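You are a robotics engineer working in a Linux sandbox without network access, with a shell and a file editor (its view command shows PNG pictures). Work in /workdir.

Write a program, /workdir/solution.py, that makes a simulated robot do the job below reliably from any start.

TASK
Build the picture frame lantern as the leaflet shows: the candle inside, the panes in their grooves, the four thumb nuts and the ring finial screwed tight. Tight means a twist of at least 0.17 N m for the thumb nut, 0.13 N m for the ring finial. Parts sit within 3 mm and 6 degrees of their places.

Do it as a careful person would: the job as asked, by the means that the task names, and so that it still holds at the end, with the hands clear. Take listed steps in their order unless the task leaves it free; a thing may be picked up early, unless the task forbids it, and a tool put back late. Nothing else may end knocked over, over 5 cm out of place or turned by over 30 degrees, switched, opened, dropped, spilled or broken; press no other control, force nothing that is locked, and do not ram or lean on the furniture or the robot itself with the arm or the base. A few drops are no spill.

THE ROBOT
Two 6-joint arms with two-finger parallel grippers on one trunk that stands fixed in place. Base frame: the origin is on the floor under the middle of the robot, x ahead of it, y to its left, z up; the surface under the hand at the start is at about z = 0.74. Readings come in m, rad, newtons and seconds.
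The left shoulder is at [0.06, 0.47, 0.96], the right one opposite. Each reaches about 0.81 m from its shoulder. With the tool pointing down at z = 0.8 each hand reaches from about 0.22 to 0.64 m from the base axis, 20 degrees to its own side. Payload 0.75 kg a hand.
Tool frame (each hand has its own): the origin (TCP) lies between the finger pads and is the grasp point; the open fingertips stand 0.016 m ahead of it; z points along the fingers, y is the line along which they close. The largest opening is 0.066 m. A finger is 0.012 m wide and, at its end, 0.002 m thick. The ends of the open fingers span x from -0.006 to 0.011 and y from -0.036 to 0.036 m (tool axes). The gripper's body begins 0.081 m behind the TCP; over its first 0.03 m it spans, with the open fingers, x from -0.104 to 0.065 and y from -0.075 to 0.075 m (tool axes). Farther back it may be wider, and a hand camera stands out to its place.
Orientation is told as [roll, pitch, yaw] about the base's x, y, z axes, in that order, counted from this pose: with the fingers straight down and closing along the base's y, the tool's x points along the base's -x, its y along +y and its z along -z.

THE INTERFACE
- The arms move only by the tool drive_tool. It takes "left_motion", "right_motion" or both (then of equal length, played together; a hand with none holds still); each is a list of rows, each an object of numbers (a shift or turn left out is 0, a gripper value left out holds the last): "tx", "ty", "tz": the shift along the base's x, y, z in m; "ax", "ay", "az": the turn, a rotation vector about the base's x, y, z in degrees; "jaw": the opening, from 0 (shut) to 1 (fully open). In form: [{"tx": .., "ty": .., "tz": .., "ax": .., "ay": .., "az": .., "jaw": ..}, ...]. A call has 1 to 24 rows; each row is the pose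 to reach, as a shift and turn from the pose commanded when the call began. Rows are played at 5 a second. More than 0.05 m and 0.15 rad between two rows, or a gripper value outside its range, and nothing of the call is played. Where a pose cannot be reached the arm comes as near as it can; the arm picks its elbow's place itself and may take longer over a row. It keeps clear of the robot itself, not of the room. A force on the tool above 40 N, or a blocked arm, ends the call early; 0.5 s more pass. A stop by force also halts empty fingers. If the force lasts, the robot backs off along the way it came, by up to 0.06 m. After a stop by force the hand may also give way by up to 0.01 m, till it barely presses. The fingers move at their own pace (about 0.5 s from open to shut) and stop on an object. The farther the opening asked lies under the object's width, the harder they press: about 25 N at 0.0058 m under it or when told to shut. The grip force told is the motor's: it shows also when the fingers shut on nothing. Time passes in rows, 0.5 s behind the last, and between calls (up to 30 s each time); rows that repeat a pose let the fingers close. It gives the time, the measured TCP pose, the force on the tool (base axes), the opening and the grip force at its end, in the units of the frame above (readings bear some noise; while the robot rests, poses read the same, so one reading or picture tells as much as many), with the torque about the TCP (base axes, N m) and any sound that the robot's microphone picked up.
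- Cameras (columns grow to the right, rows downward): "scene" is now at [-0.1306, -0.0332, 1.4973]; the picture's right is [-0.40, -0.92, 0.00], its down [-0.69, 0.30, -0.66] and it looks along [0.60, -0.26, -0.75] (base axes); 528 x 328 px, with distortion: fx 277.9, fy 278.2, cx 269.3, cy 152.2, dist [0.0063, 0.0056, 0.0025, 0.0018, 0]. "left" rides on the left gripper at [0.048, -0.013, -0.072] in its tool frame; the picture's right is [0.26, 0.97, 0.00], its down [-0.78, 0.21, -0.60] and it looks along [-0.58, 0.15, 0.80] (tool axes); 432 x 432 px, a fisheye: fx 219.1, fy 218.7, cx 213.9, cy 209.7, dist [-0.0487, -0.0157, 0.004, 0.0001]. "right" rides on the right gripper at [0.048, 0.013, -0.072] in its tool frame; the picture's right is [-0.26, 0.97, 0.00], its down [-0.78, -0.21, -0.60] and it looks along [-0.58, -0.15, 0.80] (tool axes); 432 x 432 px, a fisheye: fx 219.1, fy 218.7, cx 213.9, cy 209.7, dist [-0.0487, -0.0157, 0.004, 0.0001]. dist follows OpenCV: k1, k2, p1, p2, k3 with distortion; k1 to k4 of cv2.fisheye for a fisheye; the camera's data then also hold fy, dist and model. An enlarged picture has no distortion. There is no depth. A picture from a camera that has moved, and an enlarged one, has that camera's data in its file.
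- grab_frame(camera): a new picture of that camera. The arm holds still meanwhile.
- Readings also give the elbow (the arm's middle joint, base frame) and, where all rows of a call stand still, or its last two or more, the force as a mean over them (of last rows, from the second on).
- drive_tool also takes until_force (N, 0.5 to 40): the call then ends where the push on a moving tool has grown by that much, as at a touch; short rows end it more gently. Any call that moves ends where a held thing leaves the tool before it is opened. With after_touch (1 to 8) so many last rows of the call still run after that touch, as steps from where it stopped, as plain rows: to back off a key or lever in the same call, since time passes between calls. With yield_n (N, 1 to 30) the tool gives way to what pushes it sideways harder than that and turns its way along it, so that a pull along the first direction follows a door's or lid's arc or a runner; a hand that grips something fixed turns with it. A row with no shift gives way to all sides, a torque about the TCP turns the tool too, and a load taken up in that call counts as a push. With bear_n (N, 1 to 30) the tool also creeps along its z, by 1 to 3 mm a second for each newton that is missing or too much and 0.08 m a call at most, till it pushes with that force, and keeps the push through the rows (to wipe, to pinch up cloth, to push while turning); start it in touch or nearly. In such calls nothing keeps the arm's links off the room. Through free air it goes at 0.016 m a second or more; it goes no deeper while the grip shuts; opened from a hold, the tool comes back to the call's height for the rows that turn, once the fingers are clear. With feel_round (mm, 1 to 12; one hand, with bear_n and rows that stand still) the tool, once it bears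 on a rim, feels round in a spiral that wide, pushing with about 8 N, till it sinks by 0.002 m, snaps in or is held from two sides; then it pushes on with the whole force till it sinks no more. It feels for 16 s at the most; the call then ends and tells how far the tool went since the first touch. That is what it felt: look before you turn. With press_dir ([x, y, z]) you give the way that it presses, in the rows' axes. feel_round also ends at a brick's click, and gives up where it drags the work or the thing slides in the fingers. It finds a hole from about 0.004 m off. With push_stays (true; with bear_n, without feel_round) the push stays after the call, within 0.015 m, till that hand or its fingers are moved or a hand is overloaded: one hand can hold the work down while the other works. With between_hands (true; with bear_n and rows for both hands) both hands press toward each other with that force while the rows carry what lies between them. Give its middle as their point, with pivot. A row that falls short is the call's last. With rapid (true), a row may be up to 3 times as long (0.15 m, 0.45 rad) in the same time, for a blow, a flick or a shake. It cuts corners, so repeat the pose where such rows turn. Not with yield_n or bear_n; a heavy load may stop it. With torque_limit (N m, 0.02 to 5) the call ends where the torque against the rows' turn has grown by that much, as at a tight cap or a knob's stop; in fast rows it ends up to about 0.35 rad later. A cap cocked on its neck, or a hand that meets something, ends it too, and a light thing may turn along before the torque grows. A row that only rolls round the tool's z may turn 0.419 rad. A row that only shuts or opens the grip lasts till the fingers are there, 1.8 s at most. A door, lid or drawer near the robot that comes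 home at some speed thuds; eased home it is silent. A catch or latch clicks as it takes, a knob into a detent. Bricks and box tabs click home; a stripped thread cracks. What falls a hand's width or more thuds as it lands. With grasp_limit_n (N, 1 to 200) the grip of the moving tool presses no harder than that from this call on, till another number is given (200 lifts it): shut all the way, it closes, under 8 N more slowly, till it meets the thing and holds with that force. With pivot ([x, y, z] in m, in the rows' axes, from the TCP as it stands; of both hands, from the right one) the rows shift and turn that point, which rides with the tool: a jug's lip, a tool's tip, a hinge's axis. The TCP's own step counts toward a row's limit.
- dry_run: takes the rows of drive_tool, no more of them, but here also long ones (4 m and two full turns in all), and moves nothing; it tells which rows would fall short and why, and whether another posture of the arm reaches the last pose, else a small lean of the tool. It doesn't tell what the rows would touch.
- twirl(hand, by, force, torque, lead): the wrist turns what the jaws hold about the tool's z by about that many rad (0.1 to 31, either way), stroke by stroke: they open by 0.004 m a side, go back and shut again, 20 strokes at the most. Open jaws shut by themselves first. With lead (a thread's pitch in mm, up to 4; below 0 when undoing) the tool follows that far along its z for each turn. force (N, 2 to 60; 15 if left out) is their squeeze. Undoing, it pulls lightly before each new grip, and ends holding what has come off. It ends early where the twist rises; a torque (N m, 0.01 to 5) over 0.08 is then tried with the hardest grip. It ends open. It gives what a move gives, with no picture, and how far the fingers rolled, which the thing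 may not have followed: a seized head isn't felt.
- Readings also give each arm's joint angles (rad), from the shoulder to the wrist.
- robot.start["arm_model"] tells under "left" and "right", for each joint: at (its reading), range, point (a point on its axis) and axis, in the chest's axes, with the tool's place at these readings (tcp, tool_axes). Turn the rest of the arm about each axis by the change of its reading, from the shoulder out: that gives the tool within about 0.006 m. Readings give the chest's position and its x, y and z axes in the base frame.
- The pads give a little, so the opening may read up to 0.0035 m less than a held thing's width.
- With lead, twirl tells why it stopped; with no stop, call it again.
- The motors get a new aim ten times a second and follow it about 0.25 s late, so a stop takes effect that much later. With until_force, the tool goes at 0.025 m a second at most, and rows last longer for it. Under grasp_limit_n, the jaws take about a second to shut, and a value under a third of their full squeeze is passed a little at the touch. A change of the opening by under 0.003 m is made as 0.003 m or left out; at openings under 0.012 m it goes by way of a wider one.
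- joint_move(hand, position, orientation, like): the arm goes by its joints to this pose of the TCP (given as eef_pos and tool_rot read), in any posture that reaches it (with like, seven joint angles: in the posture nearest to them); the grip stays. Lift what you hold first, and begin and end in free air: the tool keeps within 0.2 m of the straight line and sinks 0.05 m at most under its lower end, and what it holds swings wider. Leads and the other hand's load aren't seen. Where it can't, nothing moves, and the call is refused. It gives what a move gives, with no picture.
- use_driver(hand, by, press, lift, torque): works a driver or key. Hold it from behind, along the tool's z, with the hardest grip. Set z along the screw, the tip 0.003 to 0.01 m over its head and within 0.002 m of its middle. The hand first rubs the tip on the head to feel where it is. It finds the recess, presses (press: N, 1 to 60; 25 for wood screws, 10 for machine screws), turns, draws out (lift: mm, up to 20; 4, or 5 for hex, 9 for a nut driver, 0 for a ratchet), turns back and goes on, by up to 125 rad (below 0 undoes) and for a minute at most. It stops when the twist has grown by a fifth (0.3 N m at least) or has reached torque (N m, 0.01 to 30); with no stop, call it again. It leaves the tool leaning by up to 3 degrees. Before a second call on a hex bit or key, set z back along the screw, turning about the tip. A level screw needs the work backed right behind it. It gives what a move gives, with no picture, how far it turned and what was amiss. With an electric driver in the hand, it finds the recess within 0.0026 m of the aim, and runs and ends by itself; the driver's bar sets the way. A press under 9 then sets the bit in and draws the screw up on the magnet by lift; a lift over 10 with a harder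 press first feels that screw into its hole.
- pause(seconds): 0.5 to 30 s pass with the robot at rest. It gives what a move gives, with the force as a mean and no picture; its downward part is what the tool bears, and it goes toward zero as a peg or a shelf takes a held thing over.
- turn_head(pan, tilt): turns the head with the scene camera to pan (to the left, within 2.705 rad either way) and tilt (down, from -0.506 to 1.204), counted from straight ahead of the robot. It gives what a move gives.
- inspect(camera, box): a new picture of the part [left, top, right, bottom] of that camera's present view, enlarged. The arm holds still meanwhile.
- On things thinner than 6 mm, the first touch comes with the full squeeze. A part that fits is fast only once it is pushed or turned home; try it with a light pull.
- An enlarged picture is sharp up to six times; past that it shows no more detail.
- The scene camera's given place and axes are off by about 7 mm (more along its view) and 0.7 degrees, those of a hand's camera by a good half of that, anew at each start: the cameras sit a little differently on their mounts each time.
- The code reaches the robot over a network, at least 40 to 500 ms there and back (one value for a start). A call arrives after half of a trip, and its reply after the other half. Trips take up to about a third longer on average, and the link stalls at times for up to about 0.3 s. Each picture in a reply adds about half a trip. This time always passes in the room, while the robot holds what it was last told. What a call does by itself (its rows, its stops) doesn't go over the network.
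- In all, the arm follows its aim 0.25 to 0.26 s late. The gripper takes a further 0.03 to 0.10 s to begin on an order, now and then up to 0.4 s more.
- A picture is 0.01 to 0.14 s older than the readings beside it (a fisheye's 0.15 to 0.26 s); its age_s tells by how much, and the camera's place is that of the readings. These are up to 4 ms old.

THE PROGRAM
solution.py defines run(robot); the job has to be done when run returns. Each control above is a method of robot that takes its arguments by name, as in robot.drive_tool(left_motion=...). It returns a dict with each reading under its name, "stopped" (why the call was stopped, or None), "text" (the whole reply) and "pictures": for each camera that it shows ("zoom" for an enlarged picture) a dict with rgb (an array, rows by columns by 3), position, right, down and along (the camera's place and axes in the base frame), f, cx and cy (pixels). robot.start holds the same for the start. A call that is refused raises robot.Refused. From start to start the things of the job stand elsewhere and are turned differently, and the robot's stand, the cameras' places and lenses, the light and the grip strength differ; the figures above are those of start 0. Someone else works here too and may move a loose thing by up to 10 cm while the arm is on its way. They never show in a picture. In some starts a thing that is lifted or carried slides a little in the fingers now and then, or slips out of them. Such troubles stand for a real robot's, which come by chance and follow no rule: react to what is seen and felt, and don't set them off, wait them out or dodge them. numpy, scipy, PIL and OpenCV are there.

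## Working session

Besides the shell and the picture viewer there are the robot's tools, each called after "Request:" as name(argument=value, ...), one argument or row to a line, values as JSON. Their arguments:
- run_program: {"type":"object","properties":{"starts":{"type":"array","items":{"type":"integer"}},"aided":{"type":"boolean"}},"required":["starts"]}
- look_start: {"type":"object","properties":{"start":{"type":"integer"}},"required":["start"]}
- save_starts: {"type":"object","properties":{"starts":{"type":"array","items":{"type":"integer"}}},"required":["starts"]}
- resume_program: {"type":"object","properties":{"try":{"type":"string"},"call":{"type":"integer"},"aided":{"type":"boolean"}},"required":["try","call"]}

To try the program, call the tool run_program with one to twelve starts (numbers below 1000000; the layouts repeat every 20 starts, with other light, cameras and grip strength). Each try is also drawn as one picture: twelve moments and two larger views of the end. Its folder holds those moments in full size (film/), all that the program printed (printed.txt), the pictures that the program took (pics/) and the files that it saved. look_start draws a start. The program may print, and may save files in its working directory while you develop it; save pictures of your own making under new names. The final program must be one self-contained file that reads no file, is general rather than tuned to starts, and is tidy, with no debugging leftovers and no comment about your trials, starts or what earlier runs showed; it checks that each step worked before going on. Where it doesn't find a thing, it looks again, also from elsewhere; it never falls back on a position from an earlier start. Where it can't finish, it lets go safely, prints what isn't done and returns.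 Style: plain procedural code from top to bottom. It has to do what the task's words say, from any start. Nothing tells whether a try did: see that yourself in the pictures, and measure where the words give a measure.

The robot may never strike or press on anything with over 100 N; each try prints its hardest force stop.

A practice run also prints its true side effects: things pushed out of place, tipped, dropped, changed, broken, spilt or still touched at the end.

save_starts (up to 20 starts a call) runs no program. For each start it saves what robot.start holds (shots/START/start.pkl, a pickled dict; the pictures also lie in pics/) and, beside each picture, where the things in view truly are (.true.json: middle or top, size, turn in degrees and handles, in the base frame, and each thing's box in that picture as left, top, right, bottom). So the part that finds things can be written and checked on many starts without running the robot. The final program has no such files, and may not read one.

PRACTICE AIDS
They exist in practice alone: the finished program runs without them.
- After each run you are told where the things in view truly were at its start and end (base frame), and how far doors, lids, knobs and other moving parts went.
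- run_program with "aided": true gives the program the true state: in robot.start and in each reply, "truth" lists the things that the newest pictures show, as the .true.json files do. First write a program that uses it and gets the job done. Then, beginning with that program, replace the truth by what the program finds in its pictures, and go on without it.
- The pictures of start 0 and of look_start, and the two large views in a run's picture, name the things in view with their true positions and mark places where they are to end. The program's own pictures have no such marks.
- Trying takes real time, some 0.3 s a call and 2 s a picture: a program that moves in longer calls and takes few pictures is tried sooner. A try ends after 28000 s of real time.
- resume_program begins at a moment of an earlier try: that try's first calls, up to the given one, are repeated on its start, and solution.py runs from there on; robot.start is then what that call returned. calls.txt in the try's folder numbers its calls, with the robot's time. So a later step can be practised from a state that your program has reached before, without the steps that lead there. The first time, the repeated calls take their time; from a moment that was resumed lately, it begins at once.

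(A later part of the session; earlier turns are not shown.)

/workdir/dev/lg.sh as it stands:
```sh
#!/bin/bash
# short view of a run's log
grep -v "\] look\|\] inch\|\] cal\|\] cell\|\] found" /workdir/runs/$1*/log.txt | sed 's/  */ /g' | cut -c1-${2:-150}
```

```bash
cd /workdir; for r in 038_start5{2,3,4,5,6,7} 040_start6{0,1,2,3,4,5,6,7}; do echo == $r; bash dev/lg.sh $r 170 | grep "closed cup\|closed candle\|TWIST\|TROUBLE" | cut -c1-110; done
```

```text
== 038_start52
[98 213s] closed candle cup 34.6 32.4
[119 250s] closed candle cup 34.8 32.4
[182 332s] closed candle 26.4 32.1
[203 370s] closed candle 26.6 32.3
[287 491s] TROUBLE the post is not in the hand
[628 1006s] TWIST 0.04 [0.04 0.04 0.05 0.07 0.24 0.29] 0.08
[707 1144s] TWIST 0.03 [0.03 0.04 0.04 0.23 0.25 0.28] 0.16
[800 1295s] TWIST 0.03 [0.05 0.05 0.06 0.08 0.25 0.29] 0.08
[884 1443s] TWIST 0.03 [0.03 0.03 0.05 0.23 0.24 0.25] 0.16
[1028 1664s] TWIST 0.03 [0.03 0.03 0.03 0.03 0.04 0.07] 0
[1046 1689s] TWIST 0.03 [0.03 0.03 0.03 0.04 0.04 0.07] 0
[1058 1705s] TWIST 0.03 [0.05 0.08 0.17 0.18 0.21 0.24] 0.24
== 038_start53
[97 204s] closed candle cup 34.7 31.1
[117 239s] closed candle cup 35.0 30.7
[174 303s] closed candle 26.4 31.2
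[193 336s] closed candle 26.4 31.1
[219 368s] TROUBLE the post is not in the hand
[270 428s] TROUBLE the post cannot be reached
[321 490s] TROUBLE the post cannot be reached
[372 552s] TROUBLE the post cannot be reached
[423 612s] TROUBLE the post cannot be reached
[474 674s] TROUBLE the post cannot be reached
[525 736s] TROUBLE the post cannot be reached
== 038_start54
[93 196s] TROUBLE the candle cup is not where it was
[154 282s] closed candle cup 34.7 32.8
[179 328s] closed candle cup 34.7 33.0
[276 464s] TROUBLE the beaded ring does not go in
[290 469s] TROUBLE there is no room for the beaded ring
[304 476s] TROUBLE there is no room for the beaded ring
[318 483s] TROUBLE there is no room for the beaded ring
[332 490s] TROUBLE there is no room for the beaded ring
[346 497s] TROUBLE there is no room for the beaded ring
[360 504s] TROUBLE there is no room for the beaded ring
== 038_start55
[96 211s] closed candle cup 34.3 32.0
[118 250s] closed candle cup 34.3 33.2
[176 322s] closed candle 26.4 33.6
[198 361s] closed candle 26.4 33.5
[587 940s] TWIST 0.03 [0.04 0.12 0.12 0.16 0.2 0.24] 0.32
[674 1093s] TWIST 0.04 [0.05 0.11 0.12 0.15 0.17 0.28] 0.32
[689 1112s] TROUBLE the thumb nut is not in the hand
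[748 1207s] TROUBLE the thumb nut is not in the hand
[804 1298s] TROUBLE the thumb nut is not in the hand
[869 1400s] TWIST 0.04 [0.21 0.24 0.24 0.24 0.24 0.25] 1.04
[953 1545s] TWIST 0.03 [0.05 0.11 0.16 0.2 0.2 0.27] 0.32
[1033 1683s] TWIST 0.03 [0.07 0.08 0.15 0.21 0.22 0.25] 0.32
[1050 1714s] TROUBLE the roof is not in the hand
[1232 1999s] TWIST 0.03 [0.05 0.05 0.05 0.05 0.07 0.07] 0
[1248 2021s] TWIST 0.03 [0.04 0.06 0.1 0.18 0.23 0.28] 0.24
== 038_start56
[99 222s] closed candle cup 34.3 33.3
[118 258s] closed candle cup 34.7 33.1
[178 338s] closed candle 26.5 32.5
[197 374s] closed candle 26.5 33.0
[558 932s] TWIST 0.02 [0.06 0.06 0.07 0.07 0.26 0.27] 0.08
[639 1071s] TWIST 0.02 [0.06 0.07 0.08 0.09 0.1 0.11] 1.04
[652 1088s] TWIST 0.02 [0.05 0.06 0.18 0.19 0.25 0.3 ] 0.24
[738 1238s] TWIST 0.02 [0.04 0.05 0.05 0.08 0.24 0.24] 0.08
[828 1386s] TWIST 0.02 [0.07 0.07 0.09 0.13 0.2 0.3 ] 1.04
[977 1634s] TWIST 0.02 [0.04 0.04 0.05 0.06 0.06 0.07] 0
[996 1662s] TWIST 0.02 [0.05 0.05 0.05 0.06 0.07 0.07] 0
[1009 1680s] TWIST 0.02 [0.07 0.14 0.14 0.17 0.23 0.24] 0.32
== 038_start57
[92 198s] closed candle cup 34.6 31.7
[112 233s] closed candle cup 35.0 32.1
[173 307s] closed candle 26.4 32.2
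[194 344s] closed candle 26.4 32.0
[509 762s] TROUBLE the thumb nut is not in the hand
[615 931s] TWIST 0.05 [0.01 0.01 0.02 0.03 0.24 0.27] 0.08
[693 1060s] TWIST 0.05 [0.05 0.07 0.16 0.18 0.19 0.25] 0.32
[770 1188s] TWIST 0.03 [0.07 0.07 0.18 0.2 0.21 0.27] 0.32
[843 1313s] TWIST 0.03 [0.04 0.05 0.05 0.06 0.07 0.28] 0
[859 1330s] TROUBLE the thumb nut is not in the hand
[913 1414s] TWIST 0.03 [0. 0. 0.24 0.25] 0.08
[1083 1659s] TWIST 0.03 [0.05 0.05 0.05 0.05 0.06 0.06] 0
[1104 1688s] TWIST 0.03 [0.03 0.04 0.04 0.04 0.06 0.06] 0
[1120 1709s] TWIST 0.03 [0.06 0.06 0.09 0.15 0.21 0.24] 0.24
== 040_start60
[94 214s] closed candle cup 34.5 32.7
[114 250s] closed candle cup 34.5 33.0
[179 336s] closed candle 26.4 32.8
[200 375s] closed candle 26.4 33.5
[601 964s] TWIST 0.05 [0.05 0.05 0.22 0.23 0.23] 0.16
[674 1097s] TWIST 0.03 [0.05 0.06 0.08 0.22 0.31] 0.08
[773 1266s] TWIST 0.03 [0.05 0.07 0.07 0.21 0.31] 0.08
[848 1403s] TWIST 0.03 [0.02 0.03 0.05 0.28 0.3 ] 0.08
[995 1640s] TWIST 0.03 [0.03 0.04 0.04 0.04 0.04] 0
[1013 1667s] TWIST 0.03 [0.05 0.05 0.05 0.06 0.06] 0
[1023 1681s] TWIST 0.03 [0.06 0.06 0.13 0.18 0.18] 0.16
== 040_start61
[98 205s] closed candle cup 34.6 25.5
[118 239s] closed candle cup 34.6 25.0
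[182 312s] closed candle 26.5 24.8
[203 347s] closed candle 26.5 24.9
[623 911s] TWIST 0.05 [0.08 0.08 0.08 0.13 0.13] 0.32
[639 928s] TWIST 0.06 [0.14 0.14 0.14 0.15 0.18] 1.38
[655 944s] TROUBLE the thumb nut is not in the hand
[709 1030s] TWIST 0.04 [0. 0. 0. 0.06] 0
[712 1033s] TROUBLE the thumb nut is off its thread
[767 1124s] TROUBLE the thumb nut is not in the hand
[821 1210s] TWIST 0.04 [0. 0. 0. 0.13 0.17] 0.16
[836 1226s] TROUBLE the thumb nut is not in the hand
[890 1310s] TWIST 0.03 [0. 0. 0.02 0.17 0.17] 0.16
[893 1313s] TROUBLE the thumb nut is off its thread
[948 1402s] TWIST 0.03 [0. 0. 0.01 0.01 0.1 ] 0.16
[951 1404s] TROUBLE the thumb nut is off its thread
[1008 1497s] TWIST 0.03 [0. 0. 0.07 0.09 0.15] 0.16
[1011 1499s] TROUBLE the thumb nut is off its thread
== 040_start62
[93 207s] closed candle cup 34.3 33.2
[113 243s] closed candle cup 34.3 32.9
[176 319s] closed candle 26.4 32.3
[195 354s] closed candle 26.4 33.3
[600 934s] TWIST 0.04 [0.04 0.05 0.05 0.06 0.18] 0
[609 944s] TWIST 0.04 [0.14 0.16 0.18 0.23 0.25] 0.4
[700 1100s] TWIST 0.04 [0.07 0.1 0.16 0.2 0.2 ] 0.32
[778 1234s] TWIST 0.04 [0.07 0.14 0.17 0.17 0.18] 0.32
[787 1245s] TWIST 0.03 [0.18 0.19 0.22 0.27 0.28] 0.4
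[865 1376s] TWIST 0.03 [0.11 0.13 0.18 0.2 0.25] 0.32
[1024 1624s] TWIST 0.03 [0.05 0.05 0.05 0.06 0.08] 0
[1046 1658s] TWIST 0.03 [0.06 0.07 0.07 0.08 0.08] 0
[1059 1674s] TWIST 0.03 [0.14 0.14 0.15 0.18 0.2 ] 0.32
== 040_start63
[93 214s] closed candle cup 34.6 22.3
[110 243s] TROUBLE the candle cup is not where it was
[172 341s] closed candle cup 34.9 22.2
[191 375s] closed candle cup 34.9 22.0
[254 457s] closed candle 26.6 22.4
[273 492s] closed candle 26.6 22.2
[669 1084s] TWIST 0.05 [0.07 0.1 0.1 0.16 0.18] 0.32
[682 1100s] TWIST 0.05 [0.17 0.18 0.19 0.21 0.22] 0.64
[774 1254s] TWIST 0.05 [0.08 0.08 0.14 0.14 0.18] 0.32
[787 1270s] TWIST 0.05 [0.14 0.15 0.16 0.16 0.18] 0.64
[800 1284s] TWIST 0.05 [0.16 0.16 0.18 0.18 0.2 ] 0.64
[814 1300s] TWIST 0.04 [0.16 0.17 0.18 0.18 0.2 ] 1.06
[827 1313s] TWIST 0.05 [0.17 0.18 0.18 0.18 0.2 ] 0.64
[841 1329s] TWIST 0.04 [0.18 0.18 0.18 0.2 0.21] 0.64
[844 1331s] TROUBLE the thumb nut is off its thread
[897 1426s] TWIST 0.05 [-0.01 0. 0. 0.05] 0
[900 1429s] TROUBLE the thumb nut is off its thread
[963 1531s] TWIST 0.05 [0.16 0.17 0.17 0.17 0.21] 1.04
[981 1550s] TWIST 0.05 [0.17 0.17 0.17 0.19 0.21] 1.04
[995 1564s] TWIST 0.05 [0.17 0.17 0.19 0.19 0.21] 1.22
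[998 1567s] TROUBLE the thumb nut is off its thread
[1050 1661s] TWIST 0.04 [0. 0. 0.04 0.16] 0
[1053 1664s] TROUBLE the thumb nut is off its thread
[1106 1757s] TWIST 0.04 [0. 0. 0.11 0.14 0.15] 0.24
[1119 1771s] TWIST 0.04 [0.15 0.15 0.18 0.21 0.24] 1.06
[1192 1905s] TWIST 0.05 [0. 0. 0.04 0.13 0.17] 0.16
[1205 1919s] TWIST 0.05 [0.14 0.17 0.17 0.21 0.22] 0.64
[1287 2060s] TWIST 0.04 [0.17 0.17 0.18 0.19 0.21] 1.04
[1299 2072s] TWIST 0.04 [0.18 0.18 0.19 0.21 0.21] 0.64
[1447 2312s] TWIST 0.04 [0.05 0.05 0.05 0.06 0.06] 0
[1466 2340s] TWIST 0.04 [0.06 0.06 0.06 0.06 0.07] 0
[1482 2361s] TWIST 0.04 [0.1 0.12 0.14 0.17 0.22] 0.48
== 040_start64
[95 214s] closed candle cup 34.6 32.9
[116 253s] closed candle cup 34.6 33.3
[178 332s] closed candle 26.5 32.9
[198 369s] closed candle 26.5 33.0
[288 492s] TROUBLE the post is not in the hand
[622 984s] TROUBLE the crown plate is not seated
[765 1223s] TWIST 0.04 [0.04 0.06 0.07 0.24 0.3 ] 0.08
[852 1375s] TWIST 0.04 [0.04 0.04 0.06 0.28 0.33] 0.08
[945 1532s] TWIST 0.04 [0.05 0.07 0.07 0.27 0.29] 0.08
[1020 1669s] TWIST 0.04 [0.03 0.04 0.05 0.24 0.26] 0.08
[1162 1897s] TWIST 0.04 [0.05 0.05 0.05 0.06 0.07] 0
[1180 1924s] TWIST 0.04 [0.06 0.06 0.06 0.07 0.08] 0
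[1198 1951s] TWIST 0.04 [0.06 0.06 0.06 0.07 0.08] 0
[1210 1967s] TWIST 0.04 [0.12 0.13 0.15 0.18 0.2 ] 0.32
== 040_start65
[94 224s] closed candle cup 34.4 32.7
[116 266s] closed candle cup 34.4 33.4
[176 349s] closed candle 26.3 33.2
[197 390s] closed candle 26.3 33.5
[600 1034s] TWIST 0.05 [0.01 0.01 0.01 0.02 0.03] 0
[615 1058s] TWIST 0.05 [0.03 0.03 0.03 0.27 0.31] 0.08
[714 1237s] TWIST 0.04 [0.04 0.04 0.04 0.25 0.32] 0.08
[800 1397s] TWIST 0.03 [0.04 0.05 0.06 0.28 0.33] 0.08
[879 1544s] TWIST 0.03 [0.03 0.03 0.05 0.05 0.07] 0
[895 1569s] TWIST 0.03 [0.06 0.07 0.18 0.28 0.28] 0.16
[1041 1815s] TWIST 0.03 [0.04 0.05 0.06 0.06 0.07] 0
[1053 1831s] TWIST 0.03 [0.05 0.06 0.06 0.07 0.1 ] 0.48
[1063 1844s] TWIST 0.03 [0.06 0.06 0.06 0.07 0.1 ] 0.48
[1075 1861s] TWIST 0.03 [0.06 0.06 0.06 0.07 0.1 ] 0.48
[1084 1873s] TWIST 0.03 [0.06 0.06 0.06 0.07 0.1 ] 0.48
[1093 1884s] TWIST 0.03 [0.06 0.06 0.06 0.07 0.1 ] 0.48
[1102 1894s] TWIST 0.03 [0.06 0.06 0.06 0.07 0.1 ] 0.48
[1111 1905s] TWIST 0.03 [0.06 0.06 0.06 0.07 0.1 ] 0.48
[1120 1916s] TWIST 0.03 [0.06 0.06 0.06 0.07 0.1 ] 0.48
[1129 1927s] TWIST 0.03 [0.11 0.12 0.12 0.13 0.24] 0.48
== 040_start66
[93 194s] TROUBLE the candle cup is not where it was
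[152 273s] closed candle cup 34.8 33.2
[174 310s] closed candle cup 34.8 32.9
[224 366s] TROUBLE the beaded ring is not seated
[287 503s] TROUBLE the beaded ring is not in sight
[349 644s] TROUBLE the beaded ring is not in sight
[411 788s] TROUBLE the beaded ring is not in sight
[473 935s] TROUBLE the beaded ring is not in sight
[535 1078s] TROUBLE the beaded ring is not in sight
[597 1220s] TROUBLE the beaded ring is not in sight
== 040_start67
[91 194s] closed candle cup 34.4 33.0
[111 228s] closed candle cup 34.4 33.0
[174 297s] closed candle 26.4 32.9
[193 329s] closed candle 26.4 33.3
[580 830s] TWIST 0.03 [0.05 0.06 0.08 0.24 0.27] 0.08
[661 961s] TWIST 0.04 [0.12 0.16 0.18 0.2 0.21] 0.32
[671 973s] TWIST 0.04 [0.2 0.2 0.21 0.29 0.31] 0.4
[758 1103s] TWIST 0.05 [0.04 0.04 0.05 0.05 0.06] 0
[773 1123s] TWIST 0.04 [0.07 0.07 0.07 0.27 0.29] 0.08
[845 1242s] TWIST 0.04 [0.05 0.05 0.06 0.23 0.28] 0.08
[1019 1490s] TWIST 0.04 [0.07 0.07 0.08 0.08 0.08] 0
[1037 1514s] TWIST 0.04 [0.07 0.07 0.08 0.08 0.08] 0
[1050 1529s] TWIST 0.04 [0.13 0.17 0.17 0.21 0.22] 0.4
```

```bash
cd /workdir; for r in 040_start6{2,3,7}; do echo == $r; bash dev/lg.sh $r 170 | sed -n '/PLAN thumb/,/PLAN roof/p' | grep -A4 "TWIST" | grep "TWIST\|HEIGHT\|seat\|TROUBLE" | cut -c1-120; done; bash dev/lg.sh 040_start61 | grep "check base\|check lantern\|check frame" | head; ls runs/040_start61 | head -30
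```

```text
== 040_start62
[600 934s] TWIST 0.04 [0.04 0.05 0.05 0.06 0.18] 0
[603 938s] HEIGHT [ 4.9 -2.63 0.33 0.02 0.2 -659.31]
[609 944s] TWIST 0.04 [0.14 0.16 0.18 0.23 0.25] 0.4
[612 947s] HEIGHT [ 4.66 -3.08 0.47 0.06 0.2 -1057.62]
[615 949s] seat [0.55 0.6 ] [ 1.63 0.3 -0. -0.19 -0.15 -55.49]
[700 1100s] TWIST 0.04 [0.07 0.1 0.16 0.2 0.2 ] 0.32
[703 1104s] HEIGHT [ 0.42 -8.36 0.5 0.49 0.48 -503.95]
[706 1106s] seat [0.59 0.58] [ 0.18 -7.95 0.01 -0.22 -0.22 -2.82]
[778 1234s] TWIST 0.04 [0.07 0.14 0.17 0.17 0.18] 0.32
[781 1239s] HEIGHT [ -2.82 1.84 0.63 0.87 0.75 -489.57]
[787 1245s] TWIST 0.03 [0.18 0.19 0.22 0.27 0.28] 0.4
[790 1247s] HEIGHT [ -3.17 1.98 0.14 1.02 0.58 -884.15]
[793 1249s] seat [0.66 0.61] [-3.32 2.46 -0. -0.09 -0.14 0.29]
[865 1376s] TWIST 0.03 [0.11 0.13 0.18 0.2 0.25] 0.32
[868 1381s] HEIGHT [ -1.39 0.16 0.25 1.18 0.88 -513.46]
[871 1383s] seat [0.57 0.58] [ -1.02 0.25 0.02 -0.13 -0.05 -10.11]
== 040_start63
[669 1084s] TWIST 0.05 [0.07 0.1 0.1 0.16 0.18] 0.32
[672 1089s] HEIGHT [ 2.38 -3.75 0.41 0.4 -0.13 -509.4 ]
[682 1100s] TWIST 0.05 [0.17 0.18 0.19 0.21 0.22] 0.64
[685 1102s] HEIGHT [ 2.14 -3.8 0.51 0.36 -0.26 -1151.61]
[688 1104s] seat [0.62 0.63] [ -0.08 -0.97 0.01 -0.19 -0.11 -44.86]
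[774 1254s] TWIST 0.05 [0.08 0.08 0.14 0.14 0.18] 0.32
[777 1259s] HEIGHT [ -1.09 -2.18 0.65 1.01 -0.1 -477.25]
[787 1270s] TWIST 0.05 [0.14 0.15 0.16 0.16 0.18] 0.64
[790 1272s] HEIGHT [ -2.4 -3.38 0.58 0.97 -0.43 -1113.29]
[800 1284s] TWIST 0.05 [0.16 0.16 0.18 0.18 0.2 ] 0.64
[803 1286s] HEIGHT [ -4.13 -4.85 0.44 0.85 -0.77 -1754.96]
[814 1300s] TWIST 0.04 [0.16 0.17 0.18 0.18 0.2 ] 1.06
[817 1302s] HEIGHT [ -4.11 -4.96 0.5 0.43 -1.36 -2805.73]
[827 1313s] TWIST 0.05 [0.17 0.18 0.18 0.18 0.2 ] 0.64
[830 1316s] HEIGHT [ -5.04 -5.49 0.45 0.02 1.44 2832.77]
[841 1329s] TWIST 0.04 [0.18 0.18 0.18 0.2 0.21] 0.64
[844 1331s] TROUBLE the thumb nut is off its thread
[897 1426s] TWIST 0.05 [-0.01 0. 0. 0.05] 0
[900 1429s] TROUBLE the thumb nut is off its thread
[963 1531s] TWIST 0.05 [0.16 0.17 0.17 0.17 0.21] 1.04
[966 1534s] HEIGHT [ -1.42 -1.04 0.7 -0. -0. -1519.06]
[981 1550s] TWIST 0.05 [0.17 0.17 0.17 0.19 0.21] 1.04
[984 1552s] HEIGHT [ -1.75 -1.15 0.85 -0. 0. -2543.94]
[995 1564s] TWIST 0.05 [0.17 0.17 0.19 0.19 0.21] 1.22
[998 1567s] TROUBLE the thumb nut is off its thread
[1050 1661s] TWIST 0.04 [0. 0. 0.04 0.16] 0
[1053 1664s] TROUBLE the thumb nut is off its thread
[1106 1757s] TWIST 0.04 [0. 0. 0.11 0.14 0.15] 0.24
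[1109 1759s] HEIGHT [ -1.67 -0.51 1.25 0. -0. -743.82]
[1119 1771s] TWIST 0.04 [0.15 0.15 0.18 0.21 0.24] 1.06
[1122 1773s] HEIGHT [ -2.04 -1.5 1.14 -0. -0. -1802.94]
[1192 1905s] TWIST 0.05 [0. 0. 0.04 0.13 0.17] 0.16
[1195 1908s] HEIGHT [ 0.64 3.62 1.27 0.28 -0.27 -1341.74]
[1205 1919s] TWIST 0.05 [0.14 0.17 0.17 0.21 0.22] 0.64
[1208 1921s] HEIGHT [ -2.23 3.74 1.3 0.21 -0.37 -1972.11]
[1287 2060s] TWIST 0.04 [0.17 0.17 0.18 0.19 0.21] 1.04
[1290 2063s] HEIGHT [ -0.77 0.12 0.79 0.47 -0.87 -2230.29]
[1299 2072s] TWIST 0.04 [0.18 0.18 0.19 0.21 0.21] 0.64
[1302 2075s] HEIGHT [ -1.53 -0.18 0.66 0.2 -1.14 -2869.88]
== 040_start67
[580 830s] TWIST 0.03 [0.05 0.06 0.08 0.24 0.27] 0.08
[583 835s] HEIGHT [ 1.66 -1.15 0.09 0.73 -0.01 -271.53]
[586 836s] seat [0.58 0.65] [ 1.22 -0.26 -0. -0.1 0.25 -11.49]
[661 961s] TWIST 0.04 [0.12 0.16 0.18 0.2 0.21] 0.32
[664 966s] HEIGHT [ -0.24 -4.04 0.14 0.78 -0.61 -494.02]
[671 973s] TWIST 0.04 [0.2 0.2 0.21 0.29 0.31] 0.4
[674 975s] HEIGHT [ -0.71 -4.46 0.06 0.67 -0.77 -881.33]
[677 976s] seat [0.64 0.71] [ 0.35 -3.93 0. -0.07 0.18 -8.74]
[758 1103s] TWIST 0.05 [0.04 0.04 0.05 0.05 0.06] 0
[761 1107s] HEIGHT [ -8.07 2.45 0.43 0.24 -1.26 -1478.18]
[773 1123s] TWIST 0.04 [0.07 0.07 0.07 0.27 0.29] 0.08
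[776 1127s] HEIGHT [ -8.29 2.23 -0.28 0.84 -0.82 -259.59]
[779 1129s] seat [0.51 0.6 ] [ -8.21 2.3 -0. 0.03 0.05 -17.18]
[845 1242s] TWIST 0.04 [0.05 0.05 0.06 0.23 0.28] 0.08
[848 1246s] HEIGHT [ -1.27 -0.02 -0. 0.81 -0.94 -253.64]
[851 1248s] seat [0.65 0.65] [-0.18 0.04 -0.01 -0. 0.04 -4.92]
[674 960s] check base 0.59 [ 4.95 -2.57 -0.05 -4.53 0.97 -49.35]
[732 1053s] check base 0.59 [-2.27 4.74 -0.2 -3.68 0.72 69.4 ]
[786 1141s] check base 0.6 [ 0.73 3.39 -0.16 -4.46 -0.91 47.35]
[855 1242s] check base 0.6 [ 0.41 0.4 -0.2 -4.33 -0.74 7.63]
[913 1333s] check base 0.6 [-1.16 1.39 -0.17 -4.15 0.37 19.36]
[971 1424s] check base 0.59 [ 0.05 -0.06 -0.15 -3.7 0.92 -0.12]
calls.txt
cp_0120_fetched.pkl
cp_0137_step1.pkl
cp_0147_fetched.pkl
cp_0164_step2.pkl
cp_0205_fetched.pkl
cp_0223_step3.pkl
cp_0233_fetched.pkl
cp_0254_step4.pkl
cp_0262_fetched.pkl
cp_0284_step5.pkl
cp_0292_fetched.pkl
cp_0314_step6.pkl
cp_0322_fetched.pkl
cp_0345_step7.pkl
cp_0353_fetched.pkl
cp_0376_step8.pkl
cp_0385_fetched.pkl
cp_0405_step9.pkl
cp_0413_fetched.pkl
cp_0433_step10.pkl
cp_0441_fetched.pkl
cp_0465_step11.pkl
cp_0510_fetched.pkl
cp_0527_step12.pkl
cp_0538_fetched.pkl
cp_0560_screw.pkl
cp_0681_hunt.pkl
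cp_0699_screw.pkl
cp_0739_hunt.pkl
```

```bash
cd /workdir; bash dev/lg.sh 040_start63 150 | sed -n '/PLAN thumb/,/PLAN roof/p' | grep "roll\|TWIST\|HEIGHT\|TROUBLE" | sed -n '18,150p' | cut -c1-110; grep -n "NUT\|FINIAL" src/10_shapes.py
```

```text
[654 1063s] HEIGHT [ 1.71 -2.24 1.27 0.32 -0.33 -1477.64]
[656 1066s] roll 0.5 True -2.09 [0. 0.08 0.08] [1. 0.3 0.1] 20.9 21.6
[657 1067s] roll 0.5 True -1.59 [0.03 0.11 0.08] [0.9 0.3 0.3] 20.9 21.9
[658 1069s] roll 0.5 True -1.1 [-0.05 0.04 0.08] [ 0.5 -0.2 0.1] 20.9 22.0
[659 1070s] roll 0.5 True -0.59 [-0.01 0.2 0.05] [1.7 1.1 0.5] 20.9 22.1
[660 1072s] roll 0.5 True -0.09 [0.01 0.17 0.06] [ 1.8 1.6 -0.5] 20.9 22.2
[661 1074s] roll 0.5 True 0.41 [0.11 0.06 0.04] [-1.5 -2.2 0.2] 20.9 22.3
[662 1075s] roll 0.5 True 0.91 [ 0.13 -0.04 0.06] [ 0.1 -0.2 0.4] 20.9 21.8
[663 1076s] roll 0.5 True 1.4 [ 0.05 -0.21 0.06] [-0.2 -1.9 0.4] 20.9 22.1
[664 1078s] roll 0.5 True 1.91 [ 0.1 -0.08 0.06] [-1.4 -2.7 0.4] 20.9 22.6
[665 1080s] roll 0.5 True 2.41 [0.02 0.08 0.21] [-0.2 -1.4 0.2] 21.2 22.3
[666 1081s] roll 0.08 True 2.49 [-0.01 -0.14 0.15] [-2.6 -4.5 -0.6] 20.9 22.0
[667 1082s] roll 0.08 True 2.57 [0.01 0.07 0.12] [-0.5 -1.2 0. ] 20.9 21.6
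[668 1083s] roll 0.08 True 2.65 [0.05 0.02 0.15] [-1.1 -2.7 -0.3] 20.9 21.6
[669 1084s] roll 0.08 True 2.72 [ 0.03 -0.05 0.23] [-1.8 -2.6 -0.3] 20.9 22.5
[669 1084s] TWIST 0.05 [0.07 0.1 0.1 0.16 0.18] 0.32
[671 1089s] roll -5.33 True -2.59 [-0.04 0.03 -0.02] [-4.3 -2.9 -0.9] 35.6 0.1
[672 1089s] HEIGHT [ 2.38 -3.75 0.41 0.4 -0.13 -509.4 ]
[675 1093s] roll 0.08 True -2.52 [-0.04 0.08 0.15] [3.2 2.5 1.8] 20.9 22.4
[676 1094s] roll 0.08 True -2.44 [-0.07 0.06 0.21] [3.5 2.1 2.9] 20.9 21.8
[677 1095s] roll 0.08 True -2.36 [-0.07 0.02 0.24] [3.1 1.6 0.1] 20.9 21.8
[678 1096s] roll 0.08 True -2.28 [-0.16 -0.01 0.26] [ 3.5 0.7 -1. ] 20.9 22.0
[679 1097s] roll 0.08 True -2.2 [-0.04 0.03 0.27] [ 2. 1.5 -1.3] 20.9 22.0
[680 1098s] roll 0.08 True -2.12 [-0.03 0.01 0.15] [5.1 2.6 2. ] 20.5 21.9
[681 1099s] roll 0.08 True -2.04 [-0.11 0.05 0.22] [7.7 4.8 4.1] 20.5 21.8
[682 1100s] roll 0.08 True -1.95 [-0.09 0.08 0.05] [8.3 4.1 4.6] 20.2 22.0
[682 1100s] TWIST 0.05 [0.17 0.18 0.19 0.21 0.22] 0.64
[684 1102s] roll -0.65 True -2.59 [ 0.01 0. -0.04] [ 2.1 1.4 -0.5] 36.4 0.0
[685 1102s] HEIGHT [ 2.14 -3.8 0.51 0.36 -0.26 -1151.61]
[724 1163s] HEIGHT [ 0.12 -0.12 6.35 1. 0.14 -2.12]
[727 1170s] roll 5.49 True 2.89 [ 0.04 -0.1 0.06] [-0.9 -1.7 0.2] 21.2 5.5
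[729 1175s] roll -5.49 True -2.59 [-0.03 0.06 -0.03] [ 2.1 1.1 -0.4] 36.4 0.0
[730 1175s] HEIGHT [ -0. -0.2 5.49 0.89 0.53 800.23]
[732 1180s] roll 5.49 True 2.89 [-0.09 -0.03 0.09] [-0.7 -0.8 -0.9] 21.2 5.3
[734 1185s] roll -5.49 True -2.59 [-0.02 0.01 -0.09] [1.8 1.2 0.7] 36.4 0.0
[735 1185s] HEIGHT [ -0.79 -1.12 4.75 0.66 0.91 1608.19]
[738 1192s] roll 5.49 True 2.89 [-0.02 -0.02 0.11] [-1.1 -1.7 -0.2] 21.2 5.9
[740 1197s] roll -5.5 True -2.59 [-0.02 0.04 -0.02] [ 0.4 0.1 -0.2] 36.4 0.1
[741 1197s] HEIGHT [ -1.48 -1.72 3.68 0.29 1.27 2412.84]
[744 1204s] roll 5.49 True 2.89 [ 0.06 -0.02 0.08] [-4.1 -2.6 1.5] 21.2 5.8
[746 1209s] roll -5.49 True -2.6 [-0.04 0.07 -0.05] [1.4 1. 0.3] 36.4 0.1
[747 1209s] HEIGHT [ -1.49 -1.79 2.91 0.28 -1.52 -3061.62]
[750 1217s] roll 5.49 True 2.89 [0. 0.09 0.08] [0.1 0. 0.4] 21.2 6.2
[752 1221s] roll -5.49 True -2.59 [ 0.05 0. -0.07] [-4.1 -1.7 -0.7] 36.4 0.1
[753 1221s] HEIGHT [ -1.65 -2.56 2.06 0.69 -1.05 -2263.12]
[755 1227s] roll 5.49 True 2.89 [ 0. -0.03 0.06] [-3. -1.6 0. ] 21.2 5.9
[757 1232s] roll -5.49 True -2.59 [-0.01 0.02 -0.09] [-1.1 0.2 0.7] 36.4 0.0
[758 1232s] HEIGHT [ -1.27 -2.38 1.11 0.92 -0.61 -1456.47]
[761 1237s] roll 0.5 True -2.09 [0.01 0.04 0.09] [-0.2 -0.4 0.3] 20.9 22.2
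[762 1238s] roll 0.5 True -1.6 [-0.01 0.07 0.1 ] [-0.2 -1.5 0.7] 20.9 21.9
[763 1240s] roll 0.5 True -1.1 [-0.04 -0.01 0.05] [-1. -0.5 2.1] 20.9 22.0
[764 1241s] roll 0.5 True -0.6 [-0.02 0.04 0.1 ] [-1.5 -1.1 2.7] 20.9 22.1
[765 1243s] roll 0.5 True -0.1 [-0.03 -0.04 0.06] [-1.1 -0.6 2.6] 20.9 21.9
[766 1244s] roll 0.5 True 0.4 [-0.05 0.03 0.08] [0.1 0.2 0. ] 20.9 21.9
[767 1246s] roll 0.5 True 0.9 [-0.12 0.01 0.11] [-0.2 0. 0.1] 20.9 22.3
[768 1247s] roll 0.5 True 1.4 [-0.11 0.07 0.07] [1.3 0.6 1.3] 20.9 22.1
[769 1249s] roll 0.5 True 1.9 [-0.1 0.11 0.13] [ 1.1 -0.1 -1.5] 20.9 21.9
[770 1250s] roll 0.5 True 2.4 [-0.02 0.05 0.23] [ 0.4 -0.5 -1.2] 21.2 21.9
[771 1251s] roll 0.08 True 2.49 [ 0.05 -0.04 0.19] [-1.9 -1.8 0. ] 21.2 22.4
[772 1252s] roll 0.08 True 2.56 [-0.05 0.05 0.12] [ 0.4 -1.1 0.7] 21.2 21.9
[773 1253s] roll 0.08 True 2.65 [ 0.03 -0.08 0.13] [-2.1 -1.7 -2. ] 20.9 22.1
[774 1254s] roll 0.08 True 2.72 [-0.03 0.03 0.19] [ 0.9 -0.8 0.6] 20.9 22.0
[774 1254s] TWIST 0.05 [0.08 0.08 0.14 0.14 0.18] 0.32
[776 1259s] roll -5.33 True -2.59 [ 0. 0. -0.03] [1. 1.5 0.5] 35.6 0.1
[777 1259s] HEIGHT [ -1.09 -2.18 0.65 1.01 -0.1 -477.25]
[780 1264s] roll 0.08 True -2.52 [0. 0.1 0.21] [ 0.8 -0.4 0.7] 20.5 22.0
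[781 1264s] roll 0.08 True -2.45 [-0.03 0.02 0.2 ] [ 0.8 0.1 -0.4] 20.9 21.8
[782 1265s] roll 0.08 True -2.37 [-0.09 0.04 0.21] [1.9 0.1 0.2] 20.9 21.6
[783 1266s] roll 0.08 True -2.29 [ 0.18 -0.05 0.18] [-0.8 -0.6 0.8] 20.9 21.7
[784 1267s] roll 0.08 True -2.2 [-0.03 0.07 0.09] [3.2 0. 0.2] 20.9 22.2
[785 1268s] roll 0.08 True -2.13 [-0.02 0.08 0.13] [2.8 0.9 1.2] 20.5 21.8
[786 1269s] roll 0.08 True -2.05 [0. 0.05 0.16] [ 2.2 -0.1 1.3] 20.5 22.0
[787 1270s] roll 0.08 True -1.96 [ 0.02 -0.03 0.08] [-0.7 -1.2 0.9] 20.2 22.2
[787 1270s] TWIST 0.05 [0.14 0.15 0.16 0.16 0.18] 0.64
[789 1272s] roll -0.65 True -2.59 [-0.04 0.04 -0.01] [-0.6 -0.1 -0.2] 36.0 0.1
[790 1272s] HEIGHT [ -2.4 -3.38 0.58 0.97 -0.43 -1113.29]
[793 1277s] roll 0.08 True -2.52 [ 0.1 -0.03 0.18] [-3.4 -2.2 0.3] 20.9 22.5
[794 1278s] roll 0.08 True -2.44 [-0.03 0.06 0.18] [-2.3 -1.6 0.1] 20.9 22.0
[795 1279s] roll 0.08 True -2.36 [-0.02 0.03 0.25] [-1.2 -2.8 -0.1] 20.9 22.2
[796 1280s] roll 0.08 True -2.29 [-0.03 0.07 0.23] [-0.3 -1.1 0.6] 20.9 21.7
[797 1281s] roll 0.08 True -2.2 [ 0. -0.03 0.09] [ 0.6 -1.1 0.3] 20.9 21.6
[798 1282s] roll 0.08 True -2.12 [0. 0.09 0.13] [-0.5 -1.7 0.1] 20.5 22.4
[799 1282s] roll 0.08 True -2.05 [ 0.04 -0.03 0.14] [-1.9 -2.5 -0.5] 20.5 21.6
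[800 1284s] roll 0.08 True -1.96 [ 0.03 -0.06 0.05] [-2.1 -2.7 0.1] 20.2 21.7
[800 1284s] TWIST 0.05 [0.16 0.16 0.18 0.18 0.2 ] 0.64
[802 1286s] roll -0.64 True -2.59 [-0.04 0.02 -0.01] [-1.1 -1.1 0.3] 36.0 0.1
[803 1286s] HEIGHT [ -4.13 -4.85 0.44 0.85 -0.77 -1754.96]
[807 1292s] roll 0.08 True -2.51 [ 0.03 -0.03 0.16] [-4.7 -3. -0.6] 20.9 22.1
[808 1293s] roll 0.08 True -2.44 [-0.03 0.03 0.18] [-2.3 -2.3 1.3] 20.9 22.2
[809 1294s] roll 0.08 True -2.35 [0.02 0. 0.21] [-2.2 -1.2 0.3] 20.9 21.6
[810 1295s] roll 0.08 True -2.27 [ 0.06 -0.04 0.22] [-2.3 -1.2 1. ] 21.2 22.3
[811 1296s] roll 0.08 True -2.19 [-0.06 0.06 0.21] [ 0.1 -1.5 0.6] 21.2 21.4
[812 1297s] roll 0.08 True -2.11 [-0.04 0.08 0.15] [-0.2 -0.4 0.1] 21.2 21.7
[813 1298s] roll 0.08 True -2.03 [-0.11 0.06 0.13] [-2.6 -2.7 0.2] 20.9 22.0
[814 1300s] roll 0.5 True -1.53 [-0.01 0. 0.2 ] [-1.4 -3.6 1.9] 20.9 21.5
[814 1300s] TWIST 0.04 [0.16 0.17 0.18 0.18 0.2 ] 1.06
[816 1302s] roll -1.07 True -2.59 [ 0.03 -0.02 -0.05] [ 0.9 0. -0.6] 36.0 0.0
[817 1302s] HEIGHT [ -4.11 -4.96 0.5 0.43 -1.36 -2805.73]
[820 1307s] roll 0.08 True -2.51 [ 0.04 -0.05 0.15] [-2.9 -2.1 0.5] 20.9 22.4
[821 1308s] roll 0.08 True -2.43 [-0.05 0.04 0.13] [-0.9 -2.1 0.6] 20.9 22.2
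[822 1309s] roll 0.08 True -2.35 [0.05 0.02 0.23] [-0.4 -2.1 0. ] 20.9 21.9
[823 1310s] roll 0.08 True -2.27 [0. 0.09 0.22] [-0.5 -1.8 0.3] 20.9 21.8
[824 1310s] roll 0.08 True -2.19 [ 0.12 -0.11 0.18] [ 0.6 -2.3 -0.4] 20.9 22.2
[825 1311s] roll 0.08 True -2.11 [-0.01 0.06 0.15] [-1.2 -2.2 -0.4] 20.9 22.1
[826 1312s] roll 0.08 True -2.03 [-0.02 0.09 0.17] [ 0.7 -0.7 1.4] 20.9 21.7
[827 1313s] roll 0.08 True -1.95 [-0.07 -0.05 0.01] [-2.2 -3.1 0.3] 20.2 22.3
[827 1313s] TWIST 0.05 [0.17 0.18 0.18 0.18 0.2 ] 0.64
[829 1316s] roll -0.66 True -2.59 [-0.01 -0.04 0. ] [-1.1 -0.7 -0.3] 36.4 0.0
[830 1316s] HEIGHT [ -5.04 -5.49 0.45 0.02 1.44 2832.77]
[834 1322s] roll 0.08 True -2.52 [-0.06 0.07 0.16] [-0.7 -1.4 0.5] 20.9 21.7
[835 1323s] roll 0.08 True -2.44 [0. 0.01 0.15] [-1.2 0. 0. ] 20.9 22.3
[836 1324s] roll 0.08 True -2.36 [-0.07 0.07 0.16] [ 1.2 -1.3 1.5] 20.9 22.0
[837 1325s] roll 0.08 True -2.28 [0.04 0.01 0.25] [-1.5 -0.4 -0.2] 20.9 21.7
[838 1326s] roll 0.08 True -2.2 [-0.06 0.11 0.17] [ 1.3 -1.4 1.9] 20.9 22.0
[839 1327s] roll 0.08 True -2.12 [-0.06 0.08 0.12] [ 2.4 -0.3 3.1] 20.9 21.2
[840 1328s] roll 0.08 True -2.04 [-0.08 0. 0.17] [ 2.1 -0.4 0.3] 20.5 22.0
[841 1329s] roll 0.08 True -1.96 [0.07 0.08 0.18] [-2.1 -4. 0.1] 17.6 15.6
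[841 1329s] TWIST 0.04 [0.18 0.18 0.18 0.2 0.21] 0.64
[843 1331s] roll -0.64 True -2.59 [ 0.05 0. -0.05] [ 0. -0.1 0.4] 36.0 0.1
[844 1331s] TROUBLE the thumb nut is off its thread
[891 1418s] roll -3.19 True -2.58 [ 0.03 0. -0.05] [1.1 0.9 0.8] 36.4 0.1
[892 1418s] HEIGHT [-0.46 0.29 0.54 0. 0. 2.2 ]
[896 1425s] roll 0.5 True -2.09 [0.04 0.01 0.1 ] [ 1.1 -0.1 0.2] 20.5 21.9
[897 1426s] roll 0.5 True -1.59 [ 0.07 -0.04 0.04] [ 1.4 -2.8 3.1] 16.9 21.7
[897 1426s] TWIST 0.05 [-0.01 0. 0. 0.05] 0
[899 1429s] roll -1.01 True -2.59 [ 0.01 -0.04 -0.05] [-0.5 0.5 0. ] 36.0 0.1
[900 1429s] TROUBLE the thumb nut is off its thread
[946 1514s] roll -3.19 True -2.59 [-0.01 0.06 -0.04] [2.5 1.2 1.7] 36.4 0.2
[947 1514s] HEIGHT [-0.72 0.15 0.86 -0. -0. 2.3 ]
[950 1519s] roll 0.5 True -2.09 [0.02 0.07 0.16] [-1.4 -0.3 -0.3] 21.2 22.5
[951 1520s] roll 0.08 True -2.01 [-0.03 0. 0.14] [-0.1 -1.4 -0.1] 20.9 22.4
[952 1521s] roll 0.08 True -1.94 [ 0.02 -0.07 0.15] [-3.5 -2.1 0.2] 20.9 22.5
[953 1522s] roll 0.08 True -1.86 [-0.07 0.05 0.21] [-1.5 -0.8 -0.2] 20.9 21.8
191:FINIAL_HOLDS = [hold(0, 0, 7.5, 18), hold(0, 0, 6, 18, 90, cost=2), hold(0, 0, 29.2, 33, 90, cost=3),
207:FINIAL = kind("ring finial", finial_shape(), 180, "brass", holds=FINIAL_HOLDS, rights=20, lies=[101 * X])
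208:NUT = kind("thumb nut", shape(barrel(22, 0, 13) + circle(22, 0.7) + circle(22, 13) + circle(6.5, 0)), 0, "brass", 4,
210:KINDS = [BASE, CROWN, ROOF, POST, PANE, RING, CANDLE, HOOD, CUP, FINIAL, NUT]
```

```bash
cd /workdir; for r in 038_start5{2,3,4,5,6,7} 040_start6{0,1,2,3,4,5,6,7}; do echo == $r; bash dev/lg.sh $r 170 | grep -B1 -A6 "\] wiggle" | grep "lower\|wiggle\|PLACED\|SEATED" | cut -c1-120; done
```

```text
== 038_start52
== 038_start53
== 038_start54
[162 291s] lower -3.0 [-0.19 -1.93 1.38 -3.17 -2.33 -1.93] [-1.9 3.9 4. ]
[163 296s] wiggle 4.0 [-2.4 5.7 0.6]
[164 298s] lower -3.0 [-1.49 -1.75 1.33 -0.57 -1.31 -3. ] [-1.5 0.4 4.1]
[216 375s] lower -3.0 [ 1.38 0.63 1.45 2.31 -4.45 -0.49] [-3.2 -2.3 10.4]
[217 380s] wiggle 4.0 [-1.1 0.2 5.8]
[218 381s] lower -3.0 [ 2.61 1.87 1.79 6.69 -10.2 -0.7 ] [ 0. 2. 12.4]
[227 390s] lower -3.0 [ 1.77 1.15 1.78 3.45 -9.61 1.21] [ 0.2 -0.3 10. ]
[228 396s] wiggle 4.0 [0.2 1. 7. ]
[229 397s] lower -3.0 [ 2.55 1.84 1.93 7.07 -11.03 5.16] [2.6 2. 9. ]
[238 406s] lower -3.0 [ 0.65 0.3 1.73 3.57 -5.69 1.07] [-3.5 -1.6 8.8]
[239 411s] wiggle 4.0 [1.8 0.8 5.3]
[240 412s] lower -3.0 [ 2.61 1.67 1.7 7.14 -12.07 3. ] [2.3 2. 8.5]
[250 423s] lower -3.0 [ 2.12 1.35 1.84 2.53 -6.72 3.44] [-0.7 -1.1 9.2]
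[251 428s] wiggle 4.0 [-0.2 -1.1 6.9]
[252 430s] lower -3.0 [ 2.99 1.66 1.58 3.88 -10.99 1.96] [ 1.4 0.7 10. ]
[261 439s] lower -3.0 [ 0.76 0.69 1.49 3.7 -8.95 2.93] [-3.1 -3.2 5.2]
[262 444s] wiggle 4.0 [-0.1 -1.2 7.7]
[263 445s] lower -3.0 [ 2.54 2.03 1.4 5.72 -10.55 2.52] [-3.6 -3.1 6.6]
[273 456s] lower -3.0 [-0.41 0.84 1.5 1.28 -2.95 4.07] [-1.6 -1.8 8.5]
[274 461s] wiggle 4.0 [ 0.6 -0.7 4.4]
[275 462s] lower -3.0 [ 1.72 2.25 1.49 5.05 -8.26 1.02] [-0.4 2.2 11.6]
== 038_start55
[501 798s] lower -3.0 [ 1.12 0.4 4.16 3.11 -2.06 2.26] [-1.2 -2.1 13.7]
[502 803s] wiggle 4.0 [-0.9 -0.1 6.9]
[503 804s] lower -3.0 [ 1.26 0.55 4.04 1.98 -3.48 4.02] [-0.6 -2.1 12.8]
[512 814s] lower -3.0 [ 0.21 0.83 -0.2 -1.14 -3.5 0.98] [-0.3 -0.5 7.4]
== 038_start56
== 038_start57
== 040_start60
== 040_start61
== 040_start62
[520 796s] lower -3.0 [-0.31 -0.82 4.53 0.19 -9.99 1.88] [-3.8 -2. 13.6]
[521 801s] wiggle 4.0 [ 2.2 1.3 -0.4]
[522 803s] lower -3.0 [-0.8 0.87 0.21 1.59 -8.41 0.2 ] [-2.7 -1.7 1. ]
[525 803s] PLACED crown plate [-0.8 0.92 0.32 2.72 -0.28 -3.27]
[529 807s] SEATED crown plate 0.7 [-0.85 0.33 0.05 -0.07 0.65 -3.01]
== 040_start63
== 040_start64
[445 736s] lower -3.0 [ 2.33 -0.28 6.17 3.19 -10.08 0.94] [-2.8 -2.7 12.5]
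[446 741s] wiggle 4.0 [2.8 0.6 5.4]
[447 743s] lower -3.0 [ 3.24 0.65 5.65 9.11 -13.24 -0.17] [-5.3 -5.6 8.1]
[613 973s] lower -3.0 [-0.01 0.36 1.93 0.74 -4.66 5.25] [-3.7 -2.5 7.4]
[614 978s] wiggle 4.0 [-2.5 -1.2 3.4]
[615 980s] lower -3.0 [ 1.01 0.78 1.91 1.45 -7.33 4.32] [-2.7 -2.3 7.8]
[618 980s] PLACED crown plate [ 1.1 0.96 2.32 5.96 -35.89 2.72]
[622 984s] SEATED crown plate 0.73 [ 0.83 1.06 2.45 1.47 -35.71 0.51]
[680 1078s] lower -3.0 [ 1.33 1.02 4.65 7.24 -3.83 0.04] [-1.7 -1.7 12.5]
[681 1084s] wiggle 4.0 [-1.4 -0.6 1.9]
[682 1085s] lower -3.0 [ 2.22 1.21 4.51 8.88 -10.34 3.59] [-1.5 -0.3 12.8]
[691 1096s] lower -3.0 [ 0.96 -0.04 0.22 3.81 -1.87 -2.37] [ 0.2 -1.6 9.3]
== 040_start65
[517 884s] lower -3.0 [ 1.42 0.96 4.41 -0.42 -3.45 0.23] [-4. -2.3 13.8]
[518 890s] wiggle 4.0 [-1.8 -1.3 6.5]
[519 892s] lower -3.0 [ 1.93 1.11 4.44 0.46 -7.32 2.83] [-0.8 -0.1 13.5]
== 040_start66
[215 357s] lower -3.0 [ 0.04 0.07 1.56 -0.74 0.65 2.35] [-3.8 -3.7 11.2]
[216 362s] wiggle 4.0 [-0.2 -0.4 8. ]
[217 364s] lower -3.0 [ 2.88 2.19 1.42 4.77 -7.8 5.29] [ 1.5 0.7 11.8]
[220 364s] PLACED beaded ring [ 2.73 2.13 1.57 5.25 -12.39 4.79]
[224 366s] SEATED beaded ring 0.26 [ 0.52 1.01 2.4 1.86 2.66 -16.18]
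== 040_start67
[897 1307s] lower -3.0 [ 1.27 0.92 9.06 9.74 -14.99 -0.38] [-1.4 -2.2 15.7]
[898 1312s] wiggle 4.0 [2. 1.9 1.1]
[899 1314s] lower -3.0 [ 0.62 0.67 0.14 2.87 -3.8 -6.35] [-0.2 -0.8 3.4]
[902 1314s] PLACED hood [ 0.57 0.74 0.17 2.83 5.6 -3.59]
[906 1317s] SEATED hood 0.66 [0.35 0.64 0.13 3.61 2.63 0. ]
```

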